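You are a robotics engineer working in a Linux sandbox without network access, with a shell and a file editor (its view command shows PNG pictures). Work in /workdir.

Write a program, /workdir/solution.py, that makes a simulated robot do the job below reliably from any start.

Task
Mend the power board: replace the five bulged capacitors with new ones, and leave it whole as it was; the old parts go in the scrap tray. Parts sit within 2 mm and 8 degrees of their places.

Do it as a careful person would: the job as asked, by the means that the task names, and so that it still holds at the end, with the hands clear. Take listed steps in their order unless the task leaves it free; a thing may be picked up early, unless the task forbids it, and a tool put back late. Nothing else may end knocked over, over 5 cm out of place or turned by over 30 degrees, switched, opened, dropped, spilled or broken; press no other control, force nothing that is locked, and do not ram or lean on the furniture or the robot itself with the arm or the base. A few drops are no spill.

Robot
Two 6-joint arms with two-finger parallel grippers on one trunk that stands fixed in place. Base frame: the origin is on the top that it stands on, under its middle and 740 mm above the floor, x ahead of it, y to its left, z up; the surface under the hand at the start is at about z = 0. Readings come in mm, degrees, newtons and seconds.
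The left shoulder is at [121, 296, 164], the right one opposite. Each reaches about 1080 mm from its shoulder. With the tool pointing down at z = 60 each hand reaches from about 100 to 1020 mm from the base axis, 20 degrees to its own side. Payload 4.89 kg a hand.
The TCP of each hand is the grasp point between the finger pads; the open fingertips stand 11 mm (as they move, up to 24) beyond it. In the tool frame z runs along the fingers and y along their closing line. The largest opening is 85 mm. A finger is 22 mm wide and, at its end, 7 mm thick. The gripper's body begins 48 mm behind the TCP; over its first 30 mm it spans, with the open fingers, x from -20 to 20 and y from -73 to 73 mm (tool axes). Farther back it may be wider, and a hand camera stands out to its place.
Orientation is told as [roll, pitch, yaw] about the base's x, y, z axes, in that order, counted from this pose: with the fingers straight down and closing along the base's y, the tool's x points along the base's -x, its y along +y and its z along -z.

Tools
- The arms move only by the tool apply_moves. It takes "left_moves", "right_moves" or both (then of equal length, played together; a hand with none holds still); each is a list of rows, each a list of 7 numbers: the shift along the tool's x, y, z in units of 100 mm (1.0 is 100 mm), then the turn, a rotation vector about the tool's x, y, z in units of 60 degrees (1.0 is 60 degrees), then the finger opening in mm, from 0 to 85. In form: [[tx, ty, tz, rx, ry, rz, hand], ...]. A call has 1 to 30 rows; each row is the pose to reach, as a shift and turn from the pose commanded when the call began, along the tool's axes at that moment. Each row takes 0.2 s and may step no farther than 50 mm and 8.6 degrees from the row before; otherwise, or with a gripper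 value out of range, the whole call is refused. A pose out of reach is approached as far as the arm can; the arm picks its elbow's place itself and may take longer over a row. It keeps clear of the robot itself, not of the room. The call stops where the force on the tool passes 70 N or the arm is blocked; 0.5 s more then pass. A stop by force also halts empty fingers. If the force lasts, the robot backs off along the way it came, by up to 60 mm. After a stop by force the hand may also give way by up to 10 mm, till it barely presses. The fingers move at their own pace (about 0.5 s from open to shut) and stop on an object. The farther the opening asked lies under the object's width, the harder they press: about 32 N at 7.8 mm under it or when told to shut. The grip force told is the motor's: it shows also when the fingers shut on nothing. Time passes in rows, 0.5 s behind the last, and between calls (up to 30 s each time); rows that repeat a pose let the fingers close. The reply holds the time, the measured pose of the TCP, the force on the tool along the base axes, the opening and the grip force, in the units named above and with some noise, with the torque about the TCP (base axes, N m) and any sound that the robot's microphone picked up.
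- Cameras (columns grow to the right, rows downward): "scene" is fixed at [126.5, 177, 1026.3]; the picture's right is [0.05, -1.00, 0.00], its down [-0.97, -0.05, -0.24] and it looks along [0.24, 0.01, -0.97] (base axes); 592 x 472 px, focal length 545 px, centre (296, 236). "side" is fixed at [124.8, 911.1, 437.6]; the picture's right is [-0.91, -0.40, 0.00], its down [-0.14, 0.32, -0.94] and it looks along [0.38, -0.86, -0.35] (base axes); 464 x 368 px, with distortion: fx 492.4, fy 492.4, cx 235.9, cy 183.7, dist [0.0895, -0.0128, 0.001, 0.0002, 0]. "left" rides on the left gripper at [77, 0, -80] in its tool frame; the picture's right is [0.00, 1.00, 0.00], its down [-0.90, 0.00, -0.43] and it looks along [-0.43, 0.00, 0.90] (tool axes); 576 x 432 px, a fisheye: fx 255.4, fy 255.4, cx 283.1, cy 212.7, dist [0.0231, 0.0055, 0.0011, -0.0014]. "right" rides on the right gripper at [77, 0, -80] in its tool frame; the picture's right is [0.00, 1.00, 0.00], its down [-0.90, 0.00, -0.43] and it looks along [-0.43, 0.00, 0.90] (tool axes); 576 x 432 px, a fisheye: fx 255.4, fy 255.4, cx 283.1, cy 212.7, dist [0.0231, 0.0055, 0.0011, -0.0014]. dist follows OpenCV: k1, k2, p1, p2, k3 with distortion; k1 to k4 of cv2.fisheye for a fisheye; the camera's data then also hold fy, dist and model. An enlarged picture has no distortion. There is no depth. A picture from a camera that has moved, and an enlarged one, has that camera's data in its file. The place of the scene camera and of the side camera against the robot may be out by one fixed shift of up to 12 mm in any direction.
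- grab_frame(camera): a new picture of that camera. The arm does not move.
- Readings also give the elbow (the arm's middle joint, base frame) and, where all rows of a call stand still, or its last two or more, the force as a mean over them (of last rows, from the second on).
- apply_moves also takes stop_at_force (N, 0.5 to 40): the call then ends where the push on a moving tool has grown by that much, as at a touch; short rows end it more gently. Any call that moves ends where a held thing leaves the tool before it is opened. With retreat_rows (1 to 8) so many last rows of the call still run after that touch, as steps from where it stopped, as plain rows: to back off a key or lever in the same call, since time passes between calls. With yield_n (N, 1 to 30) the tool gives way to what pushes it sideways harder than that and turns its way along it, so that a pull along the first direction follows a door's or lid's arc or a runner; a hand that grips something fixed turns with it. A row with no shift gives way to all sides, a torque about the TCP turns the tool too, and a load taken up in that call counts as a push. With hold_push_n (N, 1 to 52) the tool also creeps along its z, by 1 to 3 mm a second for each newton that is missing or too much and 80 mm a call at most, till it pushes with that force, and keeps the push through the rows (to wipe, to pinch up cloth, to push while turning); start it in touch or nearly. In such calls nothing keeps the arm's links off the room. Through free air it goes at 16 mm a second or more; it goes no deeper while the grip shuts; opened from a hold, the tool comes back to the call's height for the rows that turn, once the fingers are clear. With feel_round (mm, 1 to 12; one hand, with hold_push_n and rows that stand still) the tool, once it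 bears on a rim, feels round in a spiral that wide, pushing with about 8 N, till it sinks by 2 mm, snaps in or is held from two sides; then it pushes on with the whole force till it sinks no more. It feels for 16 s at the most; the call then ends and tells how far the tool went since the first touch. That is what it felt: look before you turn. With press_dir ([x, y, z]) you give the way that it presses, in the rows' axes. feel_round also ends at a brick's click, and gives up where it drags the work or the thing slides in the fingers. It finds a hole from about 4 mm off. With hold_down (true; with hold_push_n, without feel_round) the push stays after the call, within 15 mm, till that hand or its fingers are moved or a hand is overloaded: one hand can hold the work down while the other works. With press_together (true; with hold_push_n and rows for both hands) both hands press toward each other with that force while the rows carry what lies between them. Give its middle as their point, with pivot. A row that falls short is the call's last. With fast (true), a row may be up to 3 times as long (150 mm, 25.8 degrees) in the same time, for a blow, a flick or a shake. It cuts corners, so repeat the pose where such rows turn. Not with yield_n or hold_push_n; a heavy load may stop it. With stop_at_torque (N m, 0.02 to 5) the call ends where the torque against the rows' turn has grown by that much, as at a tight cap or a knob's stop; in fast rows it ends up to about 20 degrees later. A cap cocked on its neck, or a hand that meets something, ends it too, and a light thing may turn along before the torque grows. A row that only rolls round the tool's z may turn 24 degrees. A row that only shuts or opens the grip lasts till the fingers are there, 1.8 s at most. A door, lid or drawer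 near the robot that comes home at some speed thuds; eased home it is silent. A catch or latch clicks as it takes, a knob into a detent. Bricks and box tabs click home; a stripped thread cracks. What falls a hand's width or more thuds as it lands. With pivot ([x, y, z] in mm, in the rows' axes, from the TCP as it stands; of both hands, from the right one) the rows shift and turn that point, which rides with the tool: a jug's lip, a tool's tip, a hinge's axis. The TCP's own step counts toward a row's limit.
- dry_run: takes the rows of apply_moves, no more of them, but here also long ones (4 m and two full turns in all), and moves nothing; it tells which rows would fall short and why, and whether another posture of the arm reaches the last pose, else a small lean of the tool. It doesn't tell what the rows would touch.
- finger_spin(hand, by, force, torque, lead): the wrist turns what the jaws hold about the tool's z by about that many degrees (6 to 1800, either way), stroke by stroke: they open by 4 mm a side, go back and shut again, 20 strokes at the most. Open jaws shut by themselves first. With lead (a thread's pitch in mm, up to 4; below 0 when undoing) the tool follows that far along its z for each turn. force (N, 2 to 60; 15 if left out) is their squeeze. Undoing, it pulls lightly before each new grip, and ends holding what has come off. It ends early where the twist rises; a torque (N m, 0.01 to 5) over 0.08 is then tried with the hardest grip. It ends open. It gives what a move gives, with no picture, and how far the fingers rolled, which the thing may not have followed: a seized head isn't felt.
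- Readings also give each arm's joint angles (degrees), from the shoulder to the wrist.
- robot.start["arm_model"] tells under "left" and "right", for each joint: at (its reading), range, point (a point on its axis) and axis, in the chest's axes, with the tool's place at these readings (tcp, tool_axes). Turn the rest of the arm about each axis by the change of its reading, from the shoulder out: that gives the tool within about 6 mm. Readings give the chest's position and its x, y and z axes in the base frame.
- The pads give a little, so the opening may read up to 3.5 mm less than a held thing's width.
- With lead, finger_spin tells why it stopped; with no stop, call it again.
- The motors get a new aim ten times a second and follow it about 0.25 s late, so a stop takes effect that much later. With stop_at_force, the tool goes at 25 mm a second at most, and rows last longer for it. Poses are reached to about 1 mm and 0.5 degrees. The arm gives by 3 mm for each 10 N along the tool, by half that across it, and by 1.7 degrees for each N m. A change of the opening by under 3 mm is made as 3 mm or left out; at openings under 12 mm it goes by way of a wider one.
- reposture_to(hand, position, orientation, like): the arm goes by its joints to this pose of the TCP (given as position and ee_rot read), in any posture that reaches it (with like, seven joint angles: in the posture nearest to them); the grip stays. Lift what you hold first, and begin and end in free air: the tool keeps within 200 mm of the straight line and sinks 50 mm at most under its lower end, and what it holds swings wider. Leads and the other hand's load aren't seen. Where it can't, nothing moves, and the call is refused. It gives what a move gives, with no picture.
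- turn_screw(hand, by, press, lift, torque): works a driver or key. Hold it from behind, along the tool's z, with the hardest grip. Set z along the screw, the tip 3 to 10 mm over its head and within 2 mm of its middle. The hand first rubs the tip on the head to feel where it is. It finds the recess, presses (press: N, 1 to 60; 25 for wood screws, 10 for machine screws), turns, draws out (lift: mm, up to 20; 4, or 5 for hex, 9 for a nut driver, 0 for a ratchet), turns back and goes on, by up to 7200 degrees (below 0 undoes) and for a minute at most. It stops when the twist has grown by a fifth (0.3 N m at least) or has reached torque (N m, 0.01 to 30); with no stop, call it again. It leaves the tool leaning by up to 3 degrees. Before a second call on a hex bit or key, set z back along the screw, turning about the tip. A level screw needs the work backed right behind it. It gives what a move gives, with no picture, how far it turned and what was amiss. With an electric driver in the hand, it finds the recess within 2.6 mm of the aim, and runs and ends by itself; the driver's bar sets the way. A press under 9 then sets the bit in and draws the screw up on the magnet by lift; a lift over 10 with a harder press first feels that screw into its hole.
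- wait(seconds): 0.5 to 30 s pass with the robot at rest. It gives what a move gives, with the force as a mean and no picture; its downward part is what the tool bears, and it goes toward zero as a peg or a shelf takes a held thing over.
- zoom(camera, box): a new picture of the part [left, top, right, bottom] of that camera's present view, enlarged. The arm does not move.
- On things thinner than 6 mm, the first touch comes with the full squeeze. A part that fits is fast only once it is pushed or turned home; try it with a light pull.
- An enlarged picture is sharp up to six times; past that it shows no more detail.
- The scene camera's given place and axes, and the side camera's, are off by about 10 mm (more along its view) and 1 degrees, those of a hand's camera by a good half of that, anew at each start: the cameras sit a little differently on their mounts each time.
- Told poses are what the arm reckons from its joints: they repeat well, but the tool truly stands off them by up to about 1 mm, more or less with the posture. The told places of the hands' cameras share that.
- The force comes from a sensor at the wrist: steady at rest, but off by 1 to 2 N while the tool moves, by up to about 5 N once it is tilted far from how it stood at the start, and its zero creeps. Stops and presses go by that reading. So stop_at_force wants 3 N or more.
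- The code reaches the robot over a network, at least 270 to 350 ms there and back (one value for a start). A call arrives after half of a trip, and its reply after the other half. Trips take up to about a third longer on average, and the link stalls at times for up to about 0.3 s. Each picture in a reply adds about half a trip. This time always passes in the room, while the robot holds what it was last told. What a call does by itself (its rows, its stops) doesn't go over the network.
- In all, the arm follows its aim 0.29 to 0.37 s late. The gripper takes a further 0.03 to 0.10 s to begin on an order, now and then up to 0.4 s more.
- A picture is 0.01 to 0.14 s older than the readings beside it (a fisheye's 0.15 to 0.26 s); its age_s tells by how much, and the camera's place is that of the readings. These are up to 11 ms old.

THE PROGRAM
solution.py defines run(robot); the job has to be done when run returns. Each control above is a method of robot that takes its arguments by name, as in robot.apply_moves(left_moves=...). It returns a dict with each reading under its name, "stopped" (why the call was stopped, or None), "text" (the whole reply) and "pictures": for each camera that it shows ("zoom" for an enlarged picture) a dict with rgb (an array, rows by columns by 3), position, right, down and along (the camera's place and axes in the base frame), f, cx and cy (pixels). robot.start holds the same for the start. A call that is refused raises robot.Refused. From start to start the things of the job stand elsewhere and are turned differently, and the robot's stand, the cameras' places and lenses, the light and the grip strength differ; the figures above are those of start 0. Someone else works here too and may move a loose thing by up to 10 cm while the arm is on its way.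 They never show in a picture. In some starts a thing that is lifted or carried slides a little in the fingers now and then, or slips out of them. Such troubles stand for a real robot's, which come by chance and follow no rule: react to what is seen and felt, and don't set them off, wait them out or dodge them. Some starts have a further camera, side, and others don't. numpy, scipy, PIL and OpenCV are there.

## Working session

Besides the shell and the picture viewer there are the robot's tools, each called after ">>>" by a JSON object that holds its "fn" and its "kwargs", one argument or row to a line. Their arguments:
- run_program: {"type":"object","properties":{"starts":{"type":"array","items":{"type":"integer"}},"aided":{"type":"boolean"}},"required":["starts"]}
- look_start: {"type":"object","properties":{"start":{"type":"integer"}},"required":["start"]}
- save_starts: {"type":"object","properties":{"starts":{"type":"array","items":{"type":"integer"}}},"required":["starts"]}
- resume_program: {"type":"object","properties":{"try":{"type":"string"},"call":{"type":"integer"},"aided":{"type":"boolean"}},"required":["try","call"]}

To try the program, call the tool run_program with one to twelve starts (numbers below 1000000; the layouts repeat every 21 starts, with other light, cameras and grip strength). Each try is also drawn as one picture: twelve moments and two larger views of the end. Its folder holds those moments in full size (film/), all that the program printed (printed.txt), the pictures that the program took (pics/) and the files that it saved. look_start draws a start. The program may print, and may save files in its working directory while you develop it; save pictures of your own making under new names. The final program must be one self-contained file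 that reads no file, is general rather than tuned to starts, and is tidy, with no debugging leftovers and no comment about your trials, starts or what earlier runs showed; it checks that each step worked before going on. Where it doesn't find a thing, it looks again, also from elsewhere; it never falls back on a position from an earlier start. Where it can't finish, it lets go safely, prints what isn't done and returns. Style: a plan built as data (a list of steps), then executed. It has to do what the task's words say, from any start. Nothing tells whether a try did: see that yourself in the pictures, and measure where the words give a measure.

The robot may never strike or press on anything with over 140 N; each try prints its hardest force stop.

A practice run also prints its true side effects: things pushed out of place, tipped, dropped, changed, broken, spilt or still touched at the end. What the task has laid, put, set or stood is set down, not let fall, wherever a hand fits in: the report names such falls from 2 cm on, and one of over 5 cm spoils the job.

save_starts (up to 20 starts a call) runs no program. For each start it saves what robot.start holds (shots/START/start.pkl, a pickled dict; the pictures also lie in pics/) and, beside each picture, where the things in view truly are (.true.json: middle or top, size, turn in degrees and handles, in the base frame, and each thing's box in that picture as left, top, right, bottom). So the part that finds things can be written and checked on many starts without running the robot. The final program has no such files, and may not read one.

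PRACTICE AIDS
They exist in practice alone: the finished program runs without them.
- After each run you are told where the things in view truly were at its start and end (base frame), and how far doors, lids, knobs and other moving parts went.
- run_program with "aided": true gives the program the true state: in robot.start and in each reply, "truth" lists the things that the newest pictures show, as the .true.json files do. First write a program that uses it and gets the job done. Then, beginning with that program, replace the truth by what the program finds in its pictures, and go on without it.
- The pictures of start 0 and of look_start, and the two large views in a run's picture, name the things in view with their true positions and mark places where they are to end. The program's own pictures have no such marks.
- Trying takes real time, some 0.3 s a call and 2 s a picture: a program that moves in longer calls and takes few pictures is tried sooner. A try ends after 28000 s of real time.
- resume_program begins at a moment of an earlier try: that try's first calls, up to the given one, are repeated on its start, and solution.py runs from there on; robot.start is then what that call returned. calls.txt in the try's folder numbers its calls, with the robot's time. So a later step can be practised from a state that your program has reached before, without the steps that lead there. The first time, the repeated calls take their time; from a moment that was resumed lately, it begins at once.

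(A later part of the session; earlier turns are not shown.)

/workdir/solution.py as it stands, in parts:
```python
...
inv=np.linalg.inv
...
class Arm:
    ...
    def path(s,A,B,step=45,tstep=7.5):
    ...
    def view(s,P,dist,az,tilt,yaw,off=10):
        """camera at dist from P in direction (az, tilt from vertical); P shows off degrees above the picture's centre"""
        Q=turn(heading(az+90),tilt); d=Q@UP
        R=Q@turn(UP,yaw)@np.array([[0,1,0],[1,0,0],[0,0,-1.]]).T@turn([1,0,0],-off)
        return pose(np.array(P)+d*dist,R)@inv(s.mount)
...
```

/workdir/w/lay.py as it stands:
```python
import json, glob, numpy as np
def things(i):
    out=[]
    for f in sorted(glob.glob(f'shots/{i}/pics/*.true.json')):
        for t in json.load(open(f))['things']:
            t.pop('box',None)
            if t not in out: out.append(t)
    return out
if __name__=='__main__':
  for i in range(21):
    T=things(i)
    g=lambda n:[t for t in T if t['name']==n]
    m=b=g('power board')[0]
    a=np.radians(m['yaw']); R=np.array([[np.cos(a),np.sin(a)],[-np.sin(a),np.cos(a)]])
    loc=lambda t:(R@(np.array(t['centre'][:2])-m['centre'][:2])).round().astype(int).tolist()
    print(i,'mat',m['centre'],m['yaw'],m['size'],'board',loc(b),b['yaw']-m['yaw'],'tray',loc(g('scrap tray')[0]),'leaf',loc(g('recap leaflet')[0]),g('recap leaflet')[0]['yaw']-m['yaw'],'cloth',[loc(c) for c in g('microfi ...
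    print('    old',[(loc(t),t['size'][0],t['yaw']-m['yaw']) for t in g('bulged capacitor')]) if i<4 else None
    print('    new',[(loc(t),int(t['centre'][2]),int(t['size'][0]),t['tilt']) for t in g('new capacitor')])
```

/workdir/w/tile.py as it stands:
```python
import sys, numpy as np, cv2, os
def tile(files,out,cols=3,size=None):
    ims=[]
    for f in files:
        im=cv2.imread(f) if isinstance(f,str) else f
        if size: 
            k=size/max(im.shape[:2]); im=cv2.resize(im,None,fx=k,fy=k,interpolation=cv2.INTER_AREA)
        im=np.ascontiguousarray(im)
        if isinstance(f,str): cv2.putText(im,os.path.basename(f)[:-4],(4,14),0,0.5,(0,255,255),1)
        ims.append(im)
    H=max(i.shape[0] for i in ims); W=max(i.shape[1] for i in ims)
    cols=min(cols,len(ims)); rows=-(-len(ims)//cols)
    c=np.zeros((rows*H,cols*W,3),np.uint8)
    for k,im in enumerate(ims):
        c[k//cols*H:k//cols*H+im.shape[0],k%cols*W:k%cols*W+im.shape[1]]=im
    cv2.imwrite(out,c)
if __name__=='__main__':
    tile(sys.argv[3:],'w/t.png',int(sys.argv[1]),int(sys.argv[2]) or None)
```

View /workdir/w/t.png

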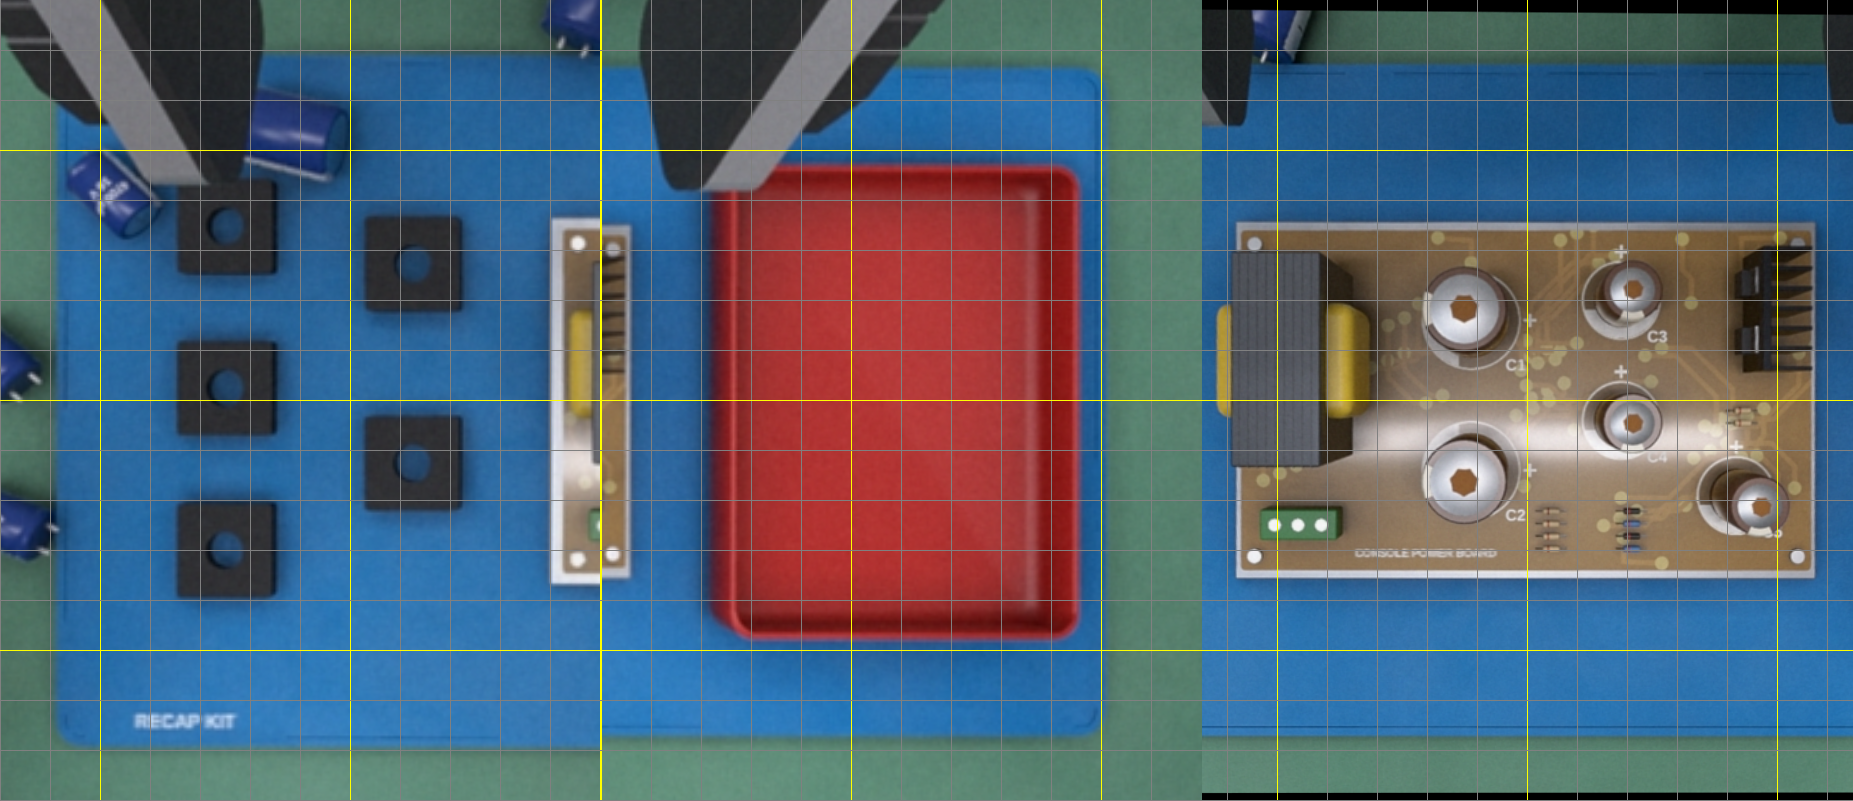

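```bash
cd /workdir; cat > src/a_base.py <<'E'
"""Replace the five bulged capacitors of a power board.

One hand does the work with its own camera while the other arm waits aside. The old parts are
pulled and laid in the tray. Each new part is stood on a holder of the mat, taken again from
above, measured in the fingers, turned stripe to white mark and pressed in till it snaps.
Lengths are in mm and angles in degrees; a pose is a 4 x 4 matrix in the base frame.
"""
from dataclasses import dataclass, replace
from itertools import product

import cv2
import numpy as np
from numpy.linalg import inv, norm
from scipy import ndimage
from scipy.optimize import least_squares
from scipy.spatial.transform import Rotation


# ---------------------------------------------------------------- the kit

@dataclass(frozen=True)
class Size:
    name: str
    radius: float
    length: float


@dataclass(frozen=True)
class Socket:
    name: str
    x: float
    y: float
    size: Size


LARGE, SMALL = Size("large", 15.0, 40.0), Size("small", 11.0, 30.0)
PIN_LENGTH, PIN_SPAN = 5.5, 10.0

# The board's frame: origin on the table under its middle, x away from the transformer.
SOCKETS = (Socket("C1", -22, 32, LARGE), Socket("C2", -22, -28, LARGE), Socket("C3", 38, 40, SMALL),
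           Socket("C4", 38, -8, SMALL), Socket("C5", 84, -38, SMALL))
PCB_TOP = 18.0
BOARD_PLATE = (240, 148)
BOARD_BOXES = (((-120, -74, 0), (120, 74, 8)), ((-114, -68, 0), (114, 68, PCB_TOP)),
               ((-100, -22, 0), (-70, 50, 70)), ((-109, -6, 0), (-61, 34, 63)),      # transformer
               ((82, 10, 0), (108, 58, 50)), ((-103, -54, 0), (-73, -42, 30)),       # heat sink, terminal
               ((3, -62, 0), (46, -42, 21.5)), ((78, -11, 0), (91, -1, 21.5)))       # resistors
MAT, MAT_TOP = (640, 280), 4.0
HOLDER_SIDE, HOLDER_HOLE, HOLDER_TOP = 38.0, 15.0, 11.0
TRAY, TRAY_FLOOR, TRAY_RIM = (140, 190), 8.0, 29.0
LEAFLET_WIDTH, LEAFLET_LENGTH, LEAFLET_SLOPE = 420.0, 306.0, 60.0


class Trouble(Exception):
    """A step did not work out as planned; it may be tried again."""


# ---------------------------------------------------------------- geometry

X, Y, UP = np.eye(3)
TOOL_DOWN = np.diag([-1.0, 1.0, -1.0])


def unit(v):
    v = np.asarray(v, float)
    return v / (norm(v, axis=-1, keepdims=True) + 1e-12)


def dot(a, b):
    return np.sum(a * b, axis=-1)


def wrap(degrees):
    return (degrees + 180) % 360 - 180


def heading(degrees):
    a = np.radians(degrees)
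    return np.stack([np.cos(a), np.sin(a), 0 * a], -1)


def bearing(v):
    return np.degrees(np.arctan2(v[..., 1], v[..., 0]))


def between(a, b):
    return np.degrees(np.arccos(np.clip(dot(unit(a), unit(b)), -1, 1)))


def pose(position=(0, 0, 0), axes=np.eye(3)):
    position = np.asarray(position, float)
    T = np.zeros(np.broadcast_shapes(position.shape[:-1], axes.shape[:-2]) + (4, 4))
    T[..., :3, :3], T[..., :3, 3], T[..., 3, 3] = axes, position, 1
    return T


def turned(rotvec):
    """The pose that turns by a rotation vector in degrees (or by each of many)."""
    rotvec = np.radians(rotvec)
    axes = Rotation.from_rotvec(rotvec.reshape(-1, 3)).as_matrix()
    return pose(axes=axes.reshape(rotvec.shape[:-1] + (3, 3)))


def turn(axis, degrees):
    return turned(unit(axis) * np.asarray(degrees, float)[..., None])


def twist(six):
    six = np.asarray(six, float)
    return pose(six[..., :3]) @ turned(six[..., 3:])


def untwist(T):
    rotvec = Rotation.from_matrix(T[..., :3, :3]).as_rotvec()
    return np.concatenate([T[..., :3, 3], np.degrees(rotvec)], -1)


def frame(position, z, near_y):
    """The pose with this z axis whose y axis is nearest to near_y."""
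    z = unit(z)
    x = unit(np.cross(near_y, z))
    return pose(position, np.stack(np.broadcast_arrays(x, np.cross(z, x), z), -1))


def flat(x, y, yaw, z=0.0):
    return pose((x, y, z)) @ turn(UP, yaw)


def place_of(T):
    return T[..., :3, 3]


def carry(T, points):
    """Points given in the frame T, in its parent frame. Many poses give a set of points each."""
    points = np.asarray(points, float) @ np.swapaxes(T[..., :3, :3], -1, -2)
    return points + (place_of(T) if T.ndim == 2 else place_of(T)[..., None, :])


def grid(x0, x1, y0, y1, z, step):
    x, y = np.meshgrid(np.arange(x0, x1 + step / 2, step), np.arange(y0, y1 + step / 2, step))
    return np.stack([x, y, np.full(x.shape, z)], -1)


def combinations(*values):
    return np.array(list(product(*values)), float).T


# ---------------------------------------------------------------- solids

class Box:
    def __init__(self, at, low, high):
        low, high = np.array(low, float), np.array(high, float)
        at = at @ pose((low + high) / 2)
        self.centre, self.inward, self.half = place_of(at), inv(at), (high - low) / 2

    def outside(self, local):
        return np.abs(local) - self.half

    def distance(self, points):
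        out = self.outside(carry(self.inward, points))
        return norm(np.maximum(out, 0), axis=-1) + np.minimum(out.max(-1), 0)


class Cylinder(Box):
    def __init__(self, at, radius, low, high):
        super().__init__(at, (-radius, -radius, low), (radius, radius, high))

    def outside(self, local):
        return np.stack([np.hypot(local[..., 0], local[..., 1]), np.abs(local[..., 2])], -1) - self.half[1:]


def distance(solids, points):
    """From each point to the nearest of the solids or the table."""
    nearest = points[..., 2]
    for solid in solids:
        nearest = np.minimum(nearest, solid.distance(points))
    return nearest


@dataclass(eq=False)
class Part:
    """A capacitor. Its frame: origin in the can's middle, z toward its top, x toward the stripe."""
    size: Size
    old: bool
    at: np.ndarray
    score: float = 0.0

    @property
    def centre(self):
        return place_of(self.at)

    @property
    def axis(self):
        return self.at[:3, 2]

    @property
    def tilt(self):
        return between(self.axis, UP)

    def moved(self, T):
        return replace(self, at=T @ self.at)

    def solids(self):
        half = self.size.length / 2
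        return [Cylinder(self.at, self.size.radius, -half, half),
                Cylinder(self.at, PIN_SPAN / 2 + 1, -half - PIN_LENGTH, 0)]

    def hull(self):
        ring, half = heading(np.arange(0, 360, 30)), self.size.length / 2
        rings = [ring * self.size.radius + UP * z for z in (-half, 0, half)]
        return carry(self.at, np.vstack(rings + [ring[::3] * PIN_SPAN / 2 - UP * (half + PIN_LENGTH)]))

E
cat > src/b_arm.py <<'E'

# ---------------------------------------------------------------- the arm

PAD_HALF_WIDTH, PAD_LENGTH, OPEN = 11.0, 37.5, 85.0


def fingertip(opening):
    """How far the fingertips stand beyond the TCP; they swing on links of 57.5 mm."""
    return np.sqrt(57.5 ** 2 - (opening / 2 - 5.7) ** 2) - 33


def finger_balls(opening):
    """Balls (x, y, z, radius) in the tool frame that outline both finger pads."""
    tip = fingertip(opening)
    return np.array([(x, side * (opening / 2 + y), tip - back, 0.5)
                     for side in (-1, 1) for x in (-10.5, -5, 0, 5, 10.5) for y in (0.5, 7)
                     for back in ((0.5, 5, 11, 18, 27, 37) if abs(x) != 5 else (0.5,))])


def hand_balls(opening):
    """The same for the fingers' links, the gripper's body and its camera."""
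    tip, half = fingertip(opening), opening / 2
    balls = []
    for side, x in product((-1, 1), (-1, 1)):
        balls += [(3 * x, side * (half + 8), tip - 20, 5), (4 * x, side * (half + 10), tip - 30, 7),
                  (8 * x, side * (half + 8), tip - 45, 9), (4 * x, side * (half + 24), tip - 50, 9),
                  (4 * x, side * (half / 2 + 44), tip - 72, 11), (10 * x, side * (half / 2 + 10), tip - 70, 12),
                  (4 * x, side * 60, -78, 12), (6 * x, side * 22, -68, 18)]
    for side in (-1, 1):
        balls += [(81, side * 13, -92, 21), (-44, side * 12, -98, 16), (-44, side * 12, -118, 16)]
    balls += [(55, 0, -108, 14)] + [(0, 0, z, 43) for z in (-108, -135, -165, -200)]
    return np.array(balls, float)


class Arm:
    """Kinematics and motion of one arm. It keeps track of the pose that was last commanded."""

    def __init__(self, robot, name):
        self.robot, self.name, self.side = robot, name, 1 if name == "right" else -1
        model = robot.start["arm_model"][name]
        points, lift_axis = np.array(model["point"]), np.array(model["axis"][1])
        self.base = points[0] + robot.start["chest position"]
        self.upper = norm(np.cross(points[3] - points[2], lift_axis))
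        self.fore = norm(np.cross(points[4] - points[3], lift_axis))
        self.offset = abs((points[6] - points[0]) @ lift_axis)
        self.wrist = abs((points[6] - points[5]) @ model["axis"][5])
        self.hand = abs((model["tcp"] - points[5]) @ model["axis"][6])
        limits = np.delete(np.array(model["range"], float), 2, 0) + (4, -4)
        limits[2, 0], limits[4] = 16, (22, 158)     # clear of the stretched and the folded-wrist postures
        self.limits = limits
        self.reply = robot.start
        self.aim, self.opening, self.readings = self.at, OPEN, 4
        self.lens = robot.start["pictures"][name]
        self.told_mount = inv(self.at) @ camera_pose(self.lens)
        self.mount_error = np.zeros(6)
        self.calibrated = False
        self.held = None        # the part in the fingers, in the tool frame
        self.heard = ""

    def read(self, what):
        return self.reply[f"{self.name}_{what}"]

    @property
    def at(self):
        axes = Rotation.from_euler("xyz", self.read("ee_rot"), degrees=True).as_matrix()
        return pose(self.read("position"), axes @ TOOL_DOWN)

    @property
    def mount(self):
        return self.told_mount @ twist(self.mount_error)

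    def solve(self, T):
        """Joint angles (NaN out of reach) for tool poses, and balls that outline the arm there."""
        z = T[..., :3, 2]
        last = place_of(T) - self.hand * z
        out = last - self.base
        with np.errstate(invalid="ignore"):
            swing = bearing(out) - np.degrees(np.arcsin(self.side * self.offset / norm(out[..., :2], axis=-1)))
            ahead, across = heading(swing), heading(swing + 90)
            link = unit(np.cross(z, across))
            wrist = last - self.wrist * link
            far, high = dot(wrist - self.base, ahead), (wrist - self.base)[..., 2]
            bend = np.arccos((far ** 2 + high ** 2 - self.upper ** 2 - self.fore ** 2) / (2 * self.upper * self.fore))
            lift = np.arctan2(far, high) - np.arctan2(self.fore * np.sin(bend), self.upper + self.fore * np.cos(bend))
            joints = np.degrees(np.stack([
                self.side * np.radians(wrap(swing)), lift, bend,
                lift + bend - np.arctan2(-link[..., 2], dot(link, ahead)), np.arccos(self.side * dot(z, across)),
                self.side * np.arctan2(dot(link, T[..., :3, 1]), -dot(link, T[..., :3, 0]))], -1))
        inward = self.side * self.offset * across
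        elbow = self.base + self.upper * (np.sin(lift)[..., None] * ahead + np.cos(lift)[..., None] * UP)
        balls = [(last, 50), (last - 30 * z, 50), ((last + wrist) / 2, 48), (wrist - 30 * link, 50)]
        balls += [(wrist - k * inward, 50) for k in (0, 0.4, 0.8, 1.2)]
        balls += [(elbow + k * (wrist - inward - elbow), 52) for k in np.linspace(0, 0.88, 8)]
        balls += [(self.base + inward + k * (elbow - self.base), 72) for k in np.linspace(0, 1, 6)]
        return joints, np.stack([centre for centre, _ in balls], -2), np.array([radius for _, radius in balls])

    def joints(self, T):
        return self.solve(T)[0]

    def reaches(self, T):
        joints = self.joints(T)
        return np.all((joints > self.limits[:, 0]) & (joints < self.limits[:, 1]), -1)

    def effort(self, T, start=None):
        """About how many rows it takes to get to each pose, with a surcharge for a stretched arm."""
        joints = self.joints(T)
        change = np.abs(joints - self.joints(self.aim if start is None else start))
        return norm(change[..., 3:], axis=-1) / 8 + np.maximum(0, 35 - joints[..., 2]) / 3

    def body_room(self, T, opening, solids):
        """The least gap between the solids and the hand (without its pads) or arm, at each pose."""
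        hand = hand_balls(opening)
        _, centres, radii = self.solve(T)
        centres = np.concatenate([carry(T, hand[:, :3]), centres], -2)
        return (distance(solids, centres) - np.concatenate([hand[:, 3], radii + 10])).min(-1)

    @staticmethod
    def finger_room(T, opening, solids):
        balls = finger_balls(opening)
        return (distance(solids, carry(T, balls[:, :3])) - balls[:, 3]).min(-1)

    def room(self, T, solids):
        """The least gap round the whole arm as it is now, with what it holds."""
        opening = 2 * self.held.size.radius if self.held else self.opening
        room = np.minimum(self.body_room(T, opening, solids), self.finger_room(T, opening, solids))
        if self.held:
            room = np.minimum(room, distance(solids, carry(T, self.held.hull())).min(-1))
        return np.where(self.reaches(T), room, -np.inf)

    def line(self, start, end, step=45.0):
        """Poses, a row apart, on the straight way; the last joint turns the way its range allows."""
        roll = self.joints(np.stack([start, end]))[:, 5]
        count = max(1, int(np.ceil(norm(place_of(end) - place_of(start)) / step)))
        while count < 200:
            share = np.linspace(0, 1, count + 1)
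            mixed = start + share[:, None, None] * (end - start)
            poses = frame(place_of(mixed), mixed[:, :3, 2], Y)
            missing = self.side * (roll[0] + share * (roll[1] - roll[0]) - self.joints(poses)[:, 5])
            if np.isnan(missing).any():
                break
            poses = poses @ turn(UP, missing)
            widest = norm(untwist(inv(poses[:-1]) @ poses[1:])[:, 3:], axis=1).max()
            if widest <= 8.2:
                return list(poses[1:])
            count = int(np.ceil(count * widest / 8.2))
        raise Trouble("no straight way between two poses")

    def route(self, end, solids, hub):
        """The lowest clear way to a pose: straight, over the top, or by way of the hub."""
        start = self.aim
        needed = min(12.0, self.room(np.stack([start, end]), solids).min() - 1)
        top = max(start[2, 3], end[2, 3])
        ways = [[]] + [[pose(UP * (top + lift - T[2, 3])) @ T for T in (start, end)] for lift in (0, 25, 50, 90, 140)]
        for height in (130, 200, 280):
            over = pose((*hub[:2], height), TOOL_DOWN)
            rolls = self.joints(np.stack([start, end, over]))[:, 5]
            via = [over @ turn(UP, self.side * (roll - rolls[2])) for roll in np.nan_to_num(rolls[:2])]
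            ways += [via, [pose(UP * 50) @ start, *via, pose(UP * 50) @ end]]
        for via in ways:
            stops = [start, *via, end]
            try:
                legs = [self.line(a, b) for a, b in zip(stops, stops[1:]) if not np.allclose(a, b, atol=1e-3)]
                fine = np.array([T for a, b in zip(stops, stops[1:]) for T in self.line(a, b, 8)])
            except Trouble:
                continue
            if self.room(fine, solids).min() >= max(needed, -5):
                return [T for leg in legs for T in leg + leg[-1:]]
        raise Trouble("no clear way for the arm")

    def rows(self, poses):
        steps = untwist(inv(self.aim) @ np.array(poses)) / (100, 100, 100, 60, 60, 60)
        return {f"{self.name}_moves": [[*map(float, step), float(self.opening)] for step in steps]}

    def allows(self, poses):
        """Whether the robot itself finds these poses in reach, one after the other."""
        try:
            return "short" not in self.robot.dry_run(**self.rows(poses))["text"]
        except self.robot.Refused:
            return False

    def play(self, poses, free=True, **options):
        """Run through the poses. Returns why the arm stopped early, or None."""
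        poses, self.heard = list(poses), ""
        for first in range(0, len(poses), 30):
            chunk = poses[first:first + 30]
            self.reply = self.robot.apply_moves(**self.rows(chunk), **options)
            self.heard += " ".join(line for line in self.reply["text"].splitlines() if "heard" in line)
            self.aim = chunk[-1]
            lag = untwist(inv(self.aim) @ self.at)
            if self.reply["stopped"] or "hold_push_n" in options or (free and norm(lag[:3]) > 2.5):
                self.readings = 0
                self.aim = self.at if norm(lag[3:]) > 1.5 else self.aim @ pose(lag[:3])
            elif free:
                self.readings = min(self.readings + 1, 6)
                self.aim = self.aim @ twist(np.concatenate([lag[:3] / self.readings, lag[3:] / 12]))
            if self.reply["stopped"]:
                return self.reply["stopped"]
        return None

    def set_fingers(self, opening, free=False):
        self.opening = opening
        self.play([self.aim] * 2, free)

    def snap(self, target=None, radius=None):
        """A picture by the hand's camera: whole, or enlarged to show a ball round the target."""
        if target is None:
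            picture = self.robot.grab_frame(camera=self.name)["pictures"][self.name]
        else:
            eye = View(self.lens, self.at @ self.mount)
            height, width = self.lens["rgb"].shape[:2]
            half = np.clip(self.lens["f"] * np.arctan(radius / norm(target - eye.position)), 44, height / 2)
            u, v = np.clip(eye.project(target), half, (width - half, height - half))
            box = [int(round(edge)) for edge in (u - half, v - half, u + half, v + half)]
            picture = self.robot.zoom(camera=self.name, box=box)["pictures"]["zoom"]
        return View(picture, camera_pose(picture) @ twist(self.mount_error))

E
cat > src/c_view.py <<'E'

# ---------------------------------------------------------------- pictures

def camera_pose(picture):
    axes = np.stack([picture["right"], picture["down"], picture["along"]], 1)
    return pose(picture["position"], Rotation.from_matrix(axes).as_matrix())


class View:
    """A picture with the pose of its camera."""

    def __init__(self, picture, at=None):
        self.picture, self.rgb = picture, np.asarray(picture["rgb"], np.float32)
        self.told = camera_pose(picture)
        self.at = self.told if at is None else at
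        self.focal = np.array([picture["f"], picture.get("fy", picture["f"])])
        self.middle = np.array([picture["cx"], picture["cy"]]) - 0.5
        self.fisheye = picture["dist"] if picture.get("model") == "fisheye" else None

    @property
    def position(self):
        return place_of(self.at)

    def project(self, points, at=None):
        at = self.at if at is None else at
        local = (points - place_of(at)) @ at[:3, :3]
        if self.fisheye is None:
            return local[..., :2] / np.maximum(local[..., 2:], 1) * self.focal + self.middle
        off = norm(local[..., :2], axis=-1, keepdims=True) + 1e-9
        angle = np.arctan2(off, local[..., 2:])
        bent = angle * (1 + sum(k * angle ** (2 * i + 2) for i, k in enumerate(self.fisheye)))
        return local[..., :2] / off * bent * self.focal + self.middle

    def sample(self, points, image=None, outside=0.0):
        """The picture's values (or those of a map made from it) at a 2D array of points."""
        pixels = self.project(points).astype(np.float32)
        return cv2.remap(self.rgb if image is None else image, pixels, None, cv2.INTER_LINEAR,
                         borderMode=cv2.BORDER_CONSTANT, borderValue=(outside,) * 4)

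    def shows(self, points, margin=2):
        pixels = self.project(points)
        return np.all((pixels >= margin) & (pixels < np.array(self.rgb.shape[1::-1]) - 1 - margin), -1)

    def slide(self, point, height):
        """The point moved along its line of sight to this height."""
        ray = point - self.position
        return self.position + ray * ((height - self.position[2]) / ray[..., 2:])

E
cat > w/dbg.py <<'E'

import json
_N=[0]
def dump(view,name,arm=None,**meta):
    pic=view.picture
    d={k:(v.tolist() if isinstance(v,np.ndarray) else v) for k,v in pic.items() if k!='rgb'}
    if arm: d['tool']=arm.at.tolist(); d['width']=arm.read('gripper_width'); d['truth']=arm.reply.get('truth'); d['cal']=list(arm.mount_error)
    d.update(meta); f=f'd{_N[0]:03d}_{name}'; _N[0]+=1
    json.dump(d,open(f+'.json','w'),default=lambda o:o.tolist()); cv2.imwrite(f+'.png',pic['rgb'][...,::-1])
    return f
E
cat > w/e5.py <<'E'

def viewpoint(arm,solids,target,wanted,dist):
    az,tilt,far,spin,up,side=combinations(range(0,360,30),(0.1,15,30),(1,1.25),range(0,360,30),(8,25),(-20,0,20))
    d=carry(turn(heading(az+90),tilt),[UP])[:,0]
    T=frame(target+d*(dist*far)[:,None],-d,X)@turn(UP,spin)@turn(Y,side)@turn(X,-up)@inv(arm.mount)
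    cost=between(d,wanted)+arm.effort(T)+between(T[:,:3,2],-UP)/6+(far-1)*30+abs(side)/10
    cost[~arm.reaches(T)]=np.inf
    order=np.argsort(cost)[:np.isfinite(cost).sum()]
    for k in range(0,len(order),200):
        o=order[k:k+200]
        for i in o[arm.room(T[o],solids)>15][:5]:
            try: return arm.route(T[i],solids,np.array([330,100,0]))
            except Trouble: pass
    raise Trouble('no view')
def run(robot):
    L,R=Arm(robot,'left'),Arm(robot,'right')
    tr=robot.start['truth']; g=lambda n:[t for t in tr if t['name']==n]
    b=g('power board')[0]; B=flat(*b['centre'][:2],b['yaw']); l=g('recap leaflet')[0]; F=flat(*l['centre'][:2],l['yaw'])@pose((0,-96,0))
    A=L.aim; p0=L.side*L.joints(A)[0]; way=[A,pose([*A[:2,3],380],A[:3,:3])]
    for a in np.linspace(p0,164,int(abs(164-p0)/16)+2):
        p=L.base+330*heading(a)+L.side*134*heading(a+90); p[2]=380; way.append(pose(p)@turn(UP,a)@pose(axes=TOOL_DOWN))
    L.play([T for a,b in zip(way,way[1:]) for T in L.line(a,b)])
    _,cs,rs=L.solve(L.aim)
    solids=[Box(B,*x) for x in BOARD_BOXES]+[Box(B,(-40,-55,0),(100,55,61)),Box(F@turn(X,60),(-210,0,-100),(210,306,0)),Cylinder(pose(L.base*[1,1,0]),80,0,230),Cylinder(pose(),110,0,900)]+[Cylinder(pose(c),r,-r,r) for c,r in zip(cs,rs)]
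    R.play(R.line(R.aim,pose([*R.aim[:2,3],370],TOOL_DOWN)))
    def look(target,az,tilt,dist,rad,name,**meta):
        target=np.array(target,float)
        way=viewpoint(R,solids,target,turn(heading(az+90),tilt)[:3,2],dist)
        st=R.play(way+way[-1:])
        if st or R.readings==0: print('PROBLEM',st,R.reply['text'])
        dump(R.snap(target,rad),name,R,target=target,**meta)
    look(carry(B,[-40,0,0]),0,0,480,400,'over')
    dump(R.snap(),'fish',R)
    look(carry(B,[0,0,18]),180,30,230,135,'board')
    look(carry(B,[0,0,18]),-90,30,230,135,'board')
    look(carry(B,[0,0,18]),60,30,230,135,'board')
    look(carry(B,[-240,0,0]),-90,15,360,220,'over')
    for t in g('new capacitor'):
        for az in (t['yaw']+90,t['yaw']-90):
            look(t['centre'],az,30,170,42,'cap',cap=t)
E
cat src/a_base.py src/b_arm.py src/c_view.py w/dbg.py w/e5.py > solution.py
cat > w/fake.py <<'E'
import pickle, sys, numpy as np, os, time
sys.path.insert(0,'/workdir'); sys.path.insert(0,'/workdir/w')
from lay import things
import solution as S
class Fake:
    class Refused(Exception): pass
    def __init__(s,i):
        s.start=pickle.load(open(f'/workdir/shots/{i}/start.pkl','rb')); s.start['truth']=things(i); s.r=dict(s.start); s.rows=0
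        s.T={h:S.Arm(s,h).at for h in('left','right')}
    def apply_moves(s,**k):
        for h in s.T:
            if h+'_moves' in k:
                rows=np.array(k[h+'_moves']); assert len(rows)<=30; s.rows+=len(rows)+4
                P=S.twist(np.vstack([np.zeros(6),rows[:,:6]])*[100,100,100,60,60,60]); d=S.untwist(S.inv(P[:-1])@P[1:])
                assert S.norm(d[:,:3],axis=1).max()<=50 and S.norm(d[:,3:],axis=1).max()<=8.6
                s.T[h]=s.T[h]@P[-1]; s.r=dict(s.r); s.r[h+'_position']=s.T[h][:3,3]; s.r[h+'_ee_rot']=S.Rotation.from_matrix(s.T[h][:3,:3]@S.TOOL_DOWN).as_euler('xyz',degrees=True)
        return s.r
    def zoom(s,camera,box): return {'pictures':{'zoom':s.start['pictures'][camera]}}
    def grab_frame(s,camera): return s.start
if __name__=='__main__':
    S.dump=lambda *a,**k:None
    for i in map(int,sys.argv[1:]):
        f=Fake(i); t=time.time(); S.run(f); print(i,f.rows*.2,time.time()-t)
E
python3 w/fake.py 0 3 4 8 13 15 20
```

```text
0 45.2 3.0623550415039062
3 48.6 2.1220057010650635
Traceback (most recent call last):
  File "/workdir/w/fake.py", line 23, in <module>
    f=Fake(i); t=time.time(); S.run(f); print(i,f.rows*.2,time.time()-t)
                              ~~~~~^^^
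  File "/workdir/solution.py", line 526, in run
    look(t['centre'],az,30,170,42,'cap',cap=t)
    ~~~~^^^^^^^^^^^^^^^^^^^^^^^^^^^^^^^^^^^^^^
  File "/workdir/solution.py", line 514, in look
    way=viewpoint(R,solids,target,turn(heading(az+90),tilt)[:3,2],dist)
  File "/workdir/solution.py", line 500, in viewpoint
    raise Trouble('no view')
solution.Trouble: no view
```

```bash
cd /workdir; sed -i 's/(0.1,15,30),(1,1.25),range(0,360,30),(8,25),(-20,0,20)/(0.1,15,30,45),(1,1.25),range(0,360,30),(8,30),(-25,0,25)/' w/e5.py; cat src/a_base.py src/b_arm.py src/c_view.py w/dbg.py w/e5.py > solution.py; python3 w/fake.py 1 2 4 5 8 9 10 12 13 14 15 16 20
```

```text
1 45.0 2.4720938205718994
2 48.400000000000006 2.174238443374634
Traceback (most recent call last):
  File "/workdir/w/fake.py", line 23, in <module>
    f=Fake(i); t=time.time(); S.run(f); print(i,f.rows*.2,time.time()-t)
                              ~~~~~^^^
  File "/workdir/solution.py", line 526, in run
    look(t['centre'],az,30,170,42,'cap',cap=t)
    ~~~~^^^^^^^^^^^^^^^^^^^^^^^^^^^^^^^^^^^^^^
  File "/workdir/solution.py", line 514, in look
    way=viewpoint(R,solids,target,turn(heading(az+90),tilt)[:3,2],dist)
  File "/workdir/solution.py", line 500, in viewpoint
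    raise Trouble('no view')
solution.Trouble: no view
```

```bash
cd /workdir; cat > w/t.py <<'E'
from fake import *
S.dump=lambda *a,**k:None
f=Fake(4)
o=S.viewpoint
def vp(arm,solids,target,w,d):
    print(target,arm.aim[:3,3].round(),arm.joints(arm.aim).round(1),arm.room(arm.aim[None],solids))
    return o(arm,solids,target,w,d)
S.viewpoint=vp
S.run(f)
E
cd w; python3 t.py 2>&1 | grep -v '^ ' | tail -5
```

```text
Traceback (most recent call last):
IndexError: list index out of range
```

```bash
cd /workdir; python3 w/t.py 2>&1 | grep -v '^ ' | tail -5
```

```text
[299. 382.  15.] [377. 249.  76.] [ 43.6  41.6  77.2 109.3  56.9 135.5] [20.61313559]
[299. 382.  15.] [352. 298.  89.] [ 44.5  40.8  90.1 144.9  44.2 106.7] [17.20703832]
[279. 442.  11.] [315. 299. 124.] [ 44.3  44.3  73.7  95.1  32.7 122.3] [17.11407533]
Traceback (most recent call last):
solution.Trouble: no view
```

```bash
cd /workdir; sed -i 's/            except Trouble: pass/            except Trouble as e: print(e,arm.joints(T[i]).round())/; s/^    for k in range(0,len(order),200):/    if len(order)<300: print("few",len(order))\n&/' w/e5.py;  cat src/a_base.py src/b_arm.py src/c_view.py w/dbg.py w/e5.py > solution.py; sed -i 's/    return o(/    print(arm.upper,arm.fore,arm.offset,arm.wrist,arm.hand)\n&/' w/t.py; python3 w/t.py 2>&1 | grep -v '^ ' | tail -6
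```

```text
[299. 382.  15.] [352. 298.  89.] [ 44.5  40.8  90.1 144.9  44.2 106.7] [17.20703832]
425.0723624574362 392.0500253206618 134.07702 100.00896000000003 242.02330000000003
[279. 442.  11.] [315. 299. 124.] [ 44.3  44.3  73.7  95.1  32.7 122.3] [17.11407533]
425.0723624574362 392.0500253206618 134.07702 100.00896000000003 242.02330000000003
Traceback (most recent call last):
solution.Trouble: no view
```

```bash
cd /workdir; cat > w/e6.py <<'E'

def run(robot):
    L,R=Arm(robot,'left'),Arm(robot,'right')
    def probe(A,p,az=0,tilt=0):
        T=pose(p)@turn(heading(az+90),tilt)@pose(axes=TOOL_DOWN)
        j=A.joints(T)
        if np.isnan(j).any(): print(p,'nan'); return
        T=T@turn(UP,A.side*((0 if A is R else 150)-j[5]))
        w=A.line(A.aim,pose(UP*30)@T); w=w[::-3][::-1]+[T]
        print(A.name,p,az,tilt,A.joints(T).round(),len(w),robot.dry_run(**A.rows(w))['text'][:150])
    for p in [(340,420,35),(310,420,35),(290,420,35),(270,420,35),(250,420,35),(230,420,35)]: probe(L,p)
    for t in (10,20,30,40): probe(L,(190,433,35),0,t)
    A=L.aim; p0=L.side*L.joints(A)[0]; way=[A,pose([*A[:2,3],380],A[:3,:3])]
    for a in np.linspace(p0,164,int(abs(164-p0)/16)+2):
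        p=L.base+330*heading(a)+L.side*134*heading(a+90); p[2]=380; way.append(pose(p)@turn(UP,a)@pose(axes=TOOL_DOWN))
    L.play([T for a,b in zip(way,way[1:]) for T in L.line(a,b)])
    R.play(R.line(R.aim,pose([400,-43,370],TOOL_DOWN)))
    for p in [(330,-150,250),(300,200,250)]:
        R.play(R.line(R.aim,pose(p)@turn(UP,0)@turn(Y,35)@turn(UP,180)@pose(axes=TOOL_DOWN))); R.set_fingers(85)
        dump(R.snap(np.array([0,0,180.]),300),'mast',R)
    R.play(R.line(R.aim,pose([330,150,130],TOOL_DOWN)))
    for p in [(279,442,35),(232,454,35),(190,433,35),(206,381,35),(135,265,35),(151,240,35),(179,321,35),(100,200,35),(150,100,35)]: probe(R,p)
    probe(R,(190,433,35),0,20)
E
cat src/a_base.py src/b_arm.py src/c_view.py w/dbg.py w/e6.py > solution.py
```

```text
(no output)
```

>>> {"fn": "run_program", "kwargs": {
  "starts": [15]
}}

```text
start 15: the program ran to its end; ended at 34 s after 30 calls; force stops 0; side effects: none; picture: runs/008_start15/film.png
truly, at the start (base frame, mm): new capacitor middle [462.0, 146.0, 22.0], turned -5.0 degrees; new capacitor middle [355.0, 388.0, 19.0], turned -175.0 degrees; new capacitor middle [421.0, 357.0, 15.0], turned 70.0 degrees; new capacitor middle [190.0, 433.0, 11.0], turned -7.0 degrees; new capacitor middle [285.0, 320.0, 22.0], turned 180.0 degrees; bulged capacitor middle [332.0, 108.0, 35.0], turned -90.0 degrees; bulged capacitor middle [272.0, 108.0, 35.0], turned -90.0 degrees; bulged capacitor middle [340.0, 48.0, 30.0], turned -90.0 degrees; bulged capacitor middle [292.0, 48.0, 30.0], turned -90.0 degrees; bulged capacitor middle [262.0, 2.0, 30.0], turned -90.0 degrees; scrap top [300.0, -136.0, 8.0], turned -90.0 degrees; recap leaflet middle [576.0, 97.0, 133.0], turned -89.0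 degrees; power board middle [300.0, 86.0, 37.0], turned -90.0 degrees; microfibre cloth middle [285.0, 562.0, 15.0], its own corners [[369.0, 530.0, 9.0], [307.0, 585.0, 1.0], [165.0, 610.0, 1.0], [306.0, 459.0, 1.0]], 26% lying open; recap kit mat middle [300.0, 86.0, 6.0], turned -90.0 degrees; scrap tray middle [300.0, -136.0, 17.0], turned -90.0 degrees
truly, at the end (base frame, mm): new capacitor middle [462.0, 146.0, 22.0], turned -5.0 degrees; new capacitor middle [355.0, 388.0, 19.0], turned -175.0 degrees; new capacitor middle [421.0, 357.0, 15.0], turned 70.0 degrees; new capacitor middle [190.0, 433.0, 11.0], turned -7.0 degrees; new capacitor middle [285.0, 320.0, 22.0], turned 180.0 degrees; bulged capacitor middle [332.0, 108.0, 35.0], turned -90.0 degrees; bulged capacitor middle [272.0, 108.0, 35.0], turned -90.0 degrees; bulged capacitor middle [340.0, 48.0, 30.0], turned -90.0 degrees; bulged capacitor middle [292.0, 48.0, 30.0], turned -90.0 degrees; bulged capacitor middle [262.0, 2.0, 30.0], turned -90.0 degrees; scrap top [300.0, -136.0, 8.0], turned -90.0 degrees; power board middle [300.0, 86.0, 37.0], turned -90.0 degrees; recap kit mat middle [300.0, 86.0, 6.0], turned -90.0 degrees; recap leaflet middle [576.0, 97.0, 133.0], turned -89.0 degrees; scrap tray middle [300.0, -136.0, 17.0], turned -90.0 degrees; microfibre cloth middle [285.0, 562.0, 15.0], its own corners [[369.0, 530.0, 9.0], [307.0, 585.0, 1.0], [165.0, 610.0, 1.0], [306.0, 459.0, 1.0]], 26% lying open
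3.0 mm and 226.0 degrees; no clear posture reaches the la
left (250, 420, 35) 0 0 [-45. -49. 164. 115.  90. 150.] 11 left hand would fall short: row 10, 11 (row 10: the arm would meet the robot's body; short by 31.0 mm and 316.0 degrees; no clear posture reaches the 
left (230, 420, 35) 0 0 [-52. -63. 165. 102.  90. 150.] 12 left hand would fall short: row 10, 11, 12 (row 10: the arm would meet the robot's body; short by 27.0 mm and 19.0 degrees; no clear posture reaches t
left (190, 433, 35) 0 10 [-55. -62. 164.  96.  98. 150.] 12 left hand would fall short: row 9, 10, 11, 12 (row 9: the arm would meet the robot's body; short by 28.0 mm and 18.0 degrees; no clear posture reaches
left (190, 433, 35) 0 20 [-42. -38. 160. 108. 103. 150.] 10 left hand would fall short: row 8, 9, 10 (row 8: the arm would meet the robot's body; short by 26.0 mm and 16.0 degrees; no clear posture reaches the 
left (190, 433, 35) 0 30 [-35. -22. 156. 108. 107. 150.] 9 left hand would fall short: row 8 (row 8: the arm would meet the robot's body; short by 35.0 mm and 265.0 degrees; another posture of the arm reaches 
left (190, 433, 35) 0 40 [-31. -10. 151. 105. 109. 150.] 9 every row is in reach
right (279, 442, 35) 0 0 [67. 67. 31. 98. 90.  0.] 4 every row is in reach
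right (232, 454, 35) 0 0 [70. 67. 30. 98. 90.  0.] 5 every row is in reach
right (190, 433, 35) 0 0 [ 72.  61.  43. 104.  90.   0.] 5 right hand would fall short: row 4, 5 (row 4: the arm would meet the robot's body; short by 50.0 mm and 11.0 degrees; no clear posture reaches the las
right (206, 381, 35) 0 0 [ 70.  53.  59. 112.  90.   0.] 5 right hand would fall short: row 4, 5 (row 4: the arm would meet the robot's body; short by 3.0 mm and 1.0 degrees; no clear posture reaches the last 
right (135, 265, 35) 0 0 [ 73.  37.  88. 125.  90.   0.] 4 every row is in reach
right (151, 240, 35) 0 0 [ 71.  34.  93. 127.  90.   0.] 4 every row is in reach
right (179, 321, 35) 0 0 [ 71.  44.  75. 119.  90.   0.] 4 right hand would fall short: row 3, 4 (row 3: the arm would meet the robot's body; short by 4.0 mm and 1.0 degrees; no clear posture reaches the last 
right (100, 200, 35) 0 0 [ 74.  30. 101. 131.  90.   0.] 5 every row is in reach
right (150, 100, 35) 0 0 [ 65.  20. 117. 137.  90.   0.] 4 every row is in reach
right (190, 433, 35) 0 20 [67. 65. 36. 92. 72.  0.] 5 right hand would fall short: row 4, 5 (row 4: the arm would meet the robot's body; short by 36.0 mm and 8.0 degrees; no clear posture reaches the last
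```

```bash
cd /workdir; R=runs/008_start15; head -4 $R/printed.txt; python3 w/tile.py 3 0 $R/d*.png $R/film/11*
```

```text
left (340, 420, 35) 0 0 [-29. -15. 154. 139.  90. 150.] 9 every row is in reach
left (310, 420, 35) 0 0 [-32. -23. 158. 135.  90. 150.] 9 left hand would fall short: row 8, 9 (row 8: joint 6 at its end (1 is at the shoulder); short by 4.0 mm and 34.0 degrees; another posture of the arm r
left (290, 420, 35) 0 0 [-36. -29. 160. 131.  90. 150.] 9 left hand would fall short: row 8, 9 (row 8: joint 6 at its end (1 is at the shoulder); short by 4.0 mm and 34.0 degrees; no clear posture reaches the
left (270, 420, 35) 0 0 [-40. -38. 162. 125.  90. 150.] 10 left hand would fall short: row 9, 10 (row 9: the arm would meet the robot's body; short by 23.0 mm and 226.0 degrees; no clear posture reaches the la
```

View /workdir/w/t.png

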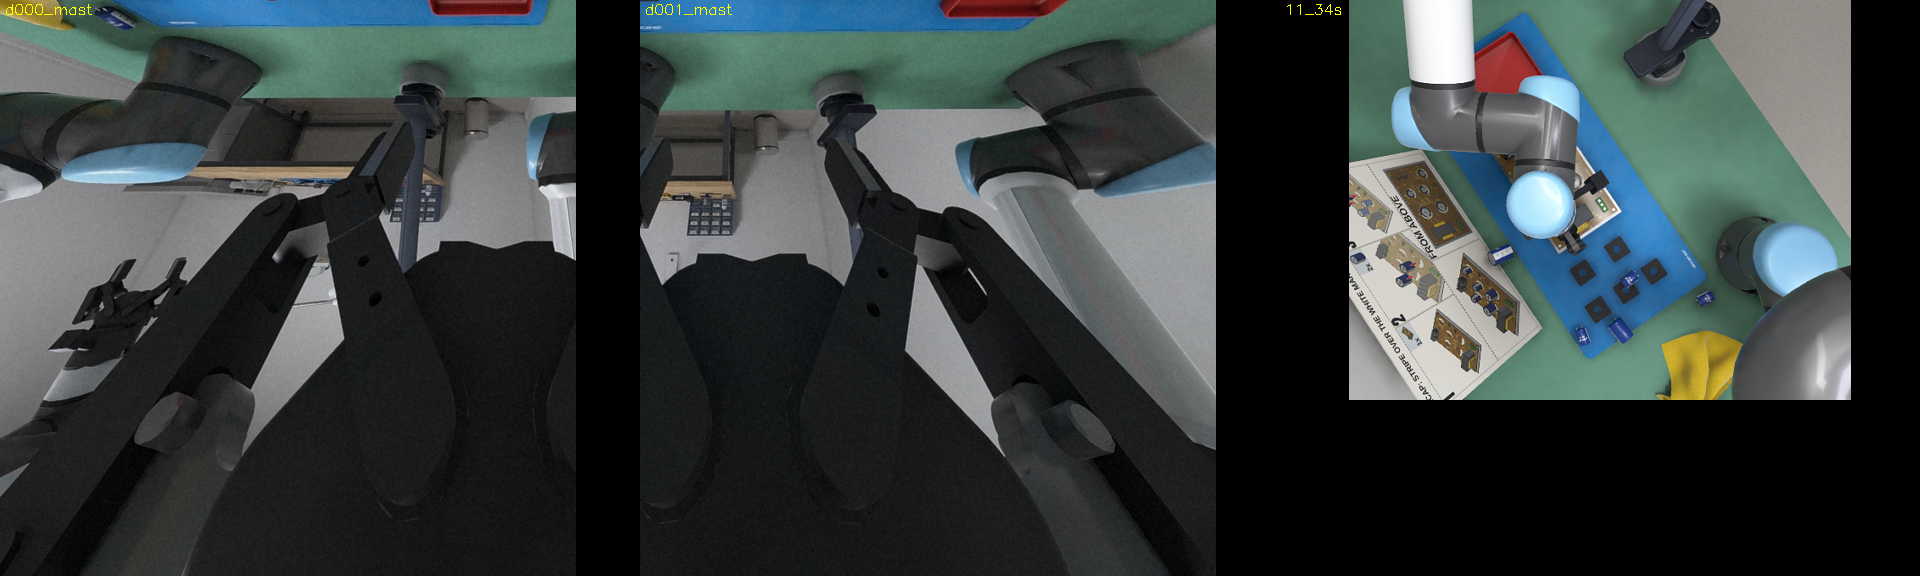

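```bash
cd /workdir; sed -i 's/Cylinder(pose(),110,0,900)/Cylinder(pose(),70,0,140),Cylinder(pose((-85,0,0)),35,0,900)/' w/e5.py;  cat src/a_base.py src/b_arm.py src/c_view.py w/dbg.py w/e5.py > solution.py; python3 w/fake.py 1 2 3 4 5 8 10 12 13 14 15 16
```

```text
1 44.6 1.8129432201385498
2 46.400000000000006 1.8379557132720947
3 44.800000000000004 1.872351884841919
4 44.400000000000006 1.835517406463623
5 47.6 1.8260247707366943
8 48.400000000000006 1.9771008491516113
10 45.0 1.757054090499878
12 46.400000000000006 1.7325570583343506
13 43.2 1.6713426113128662
14 42.800000000000004 1.6536805629730225
15 45.2 1.606088638305664
16 45.800000000000004 1.5547163486480713
```

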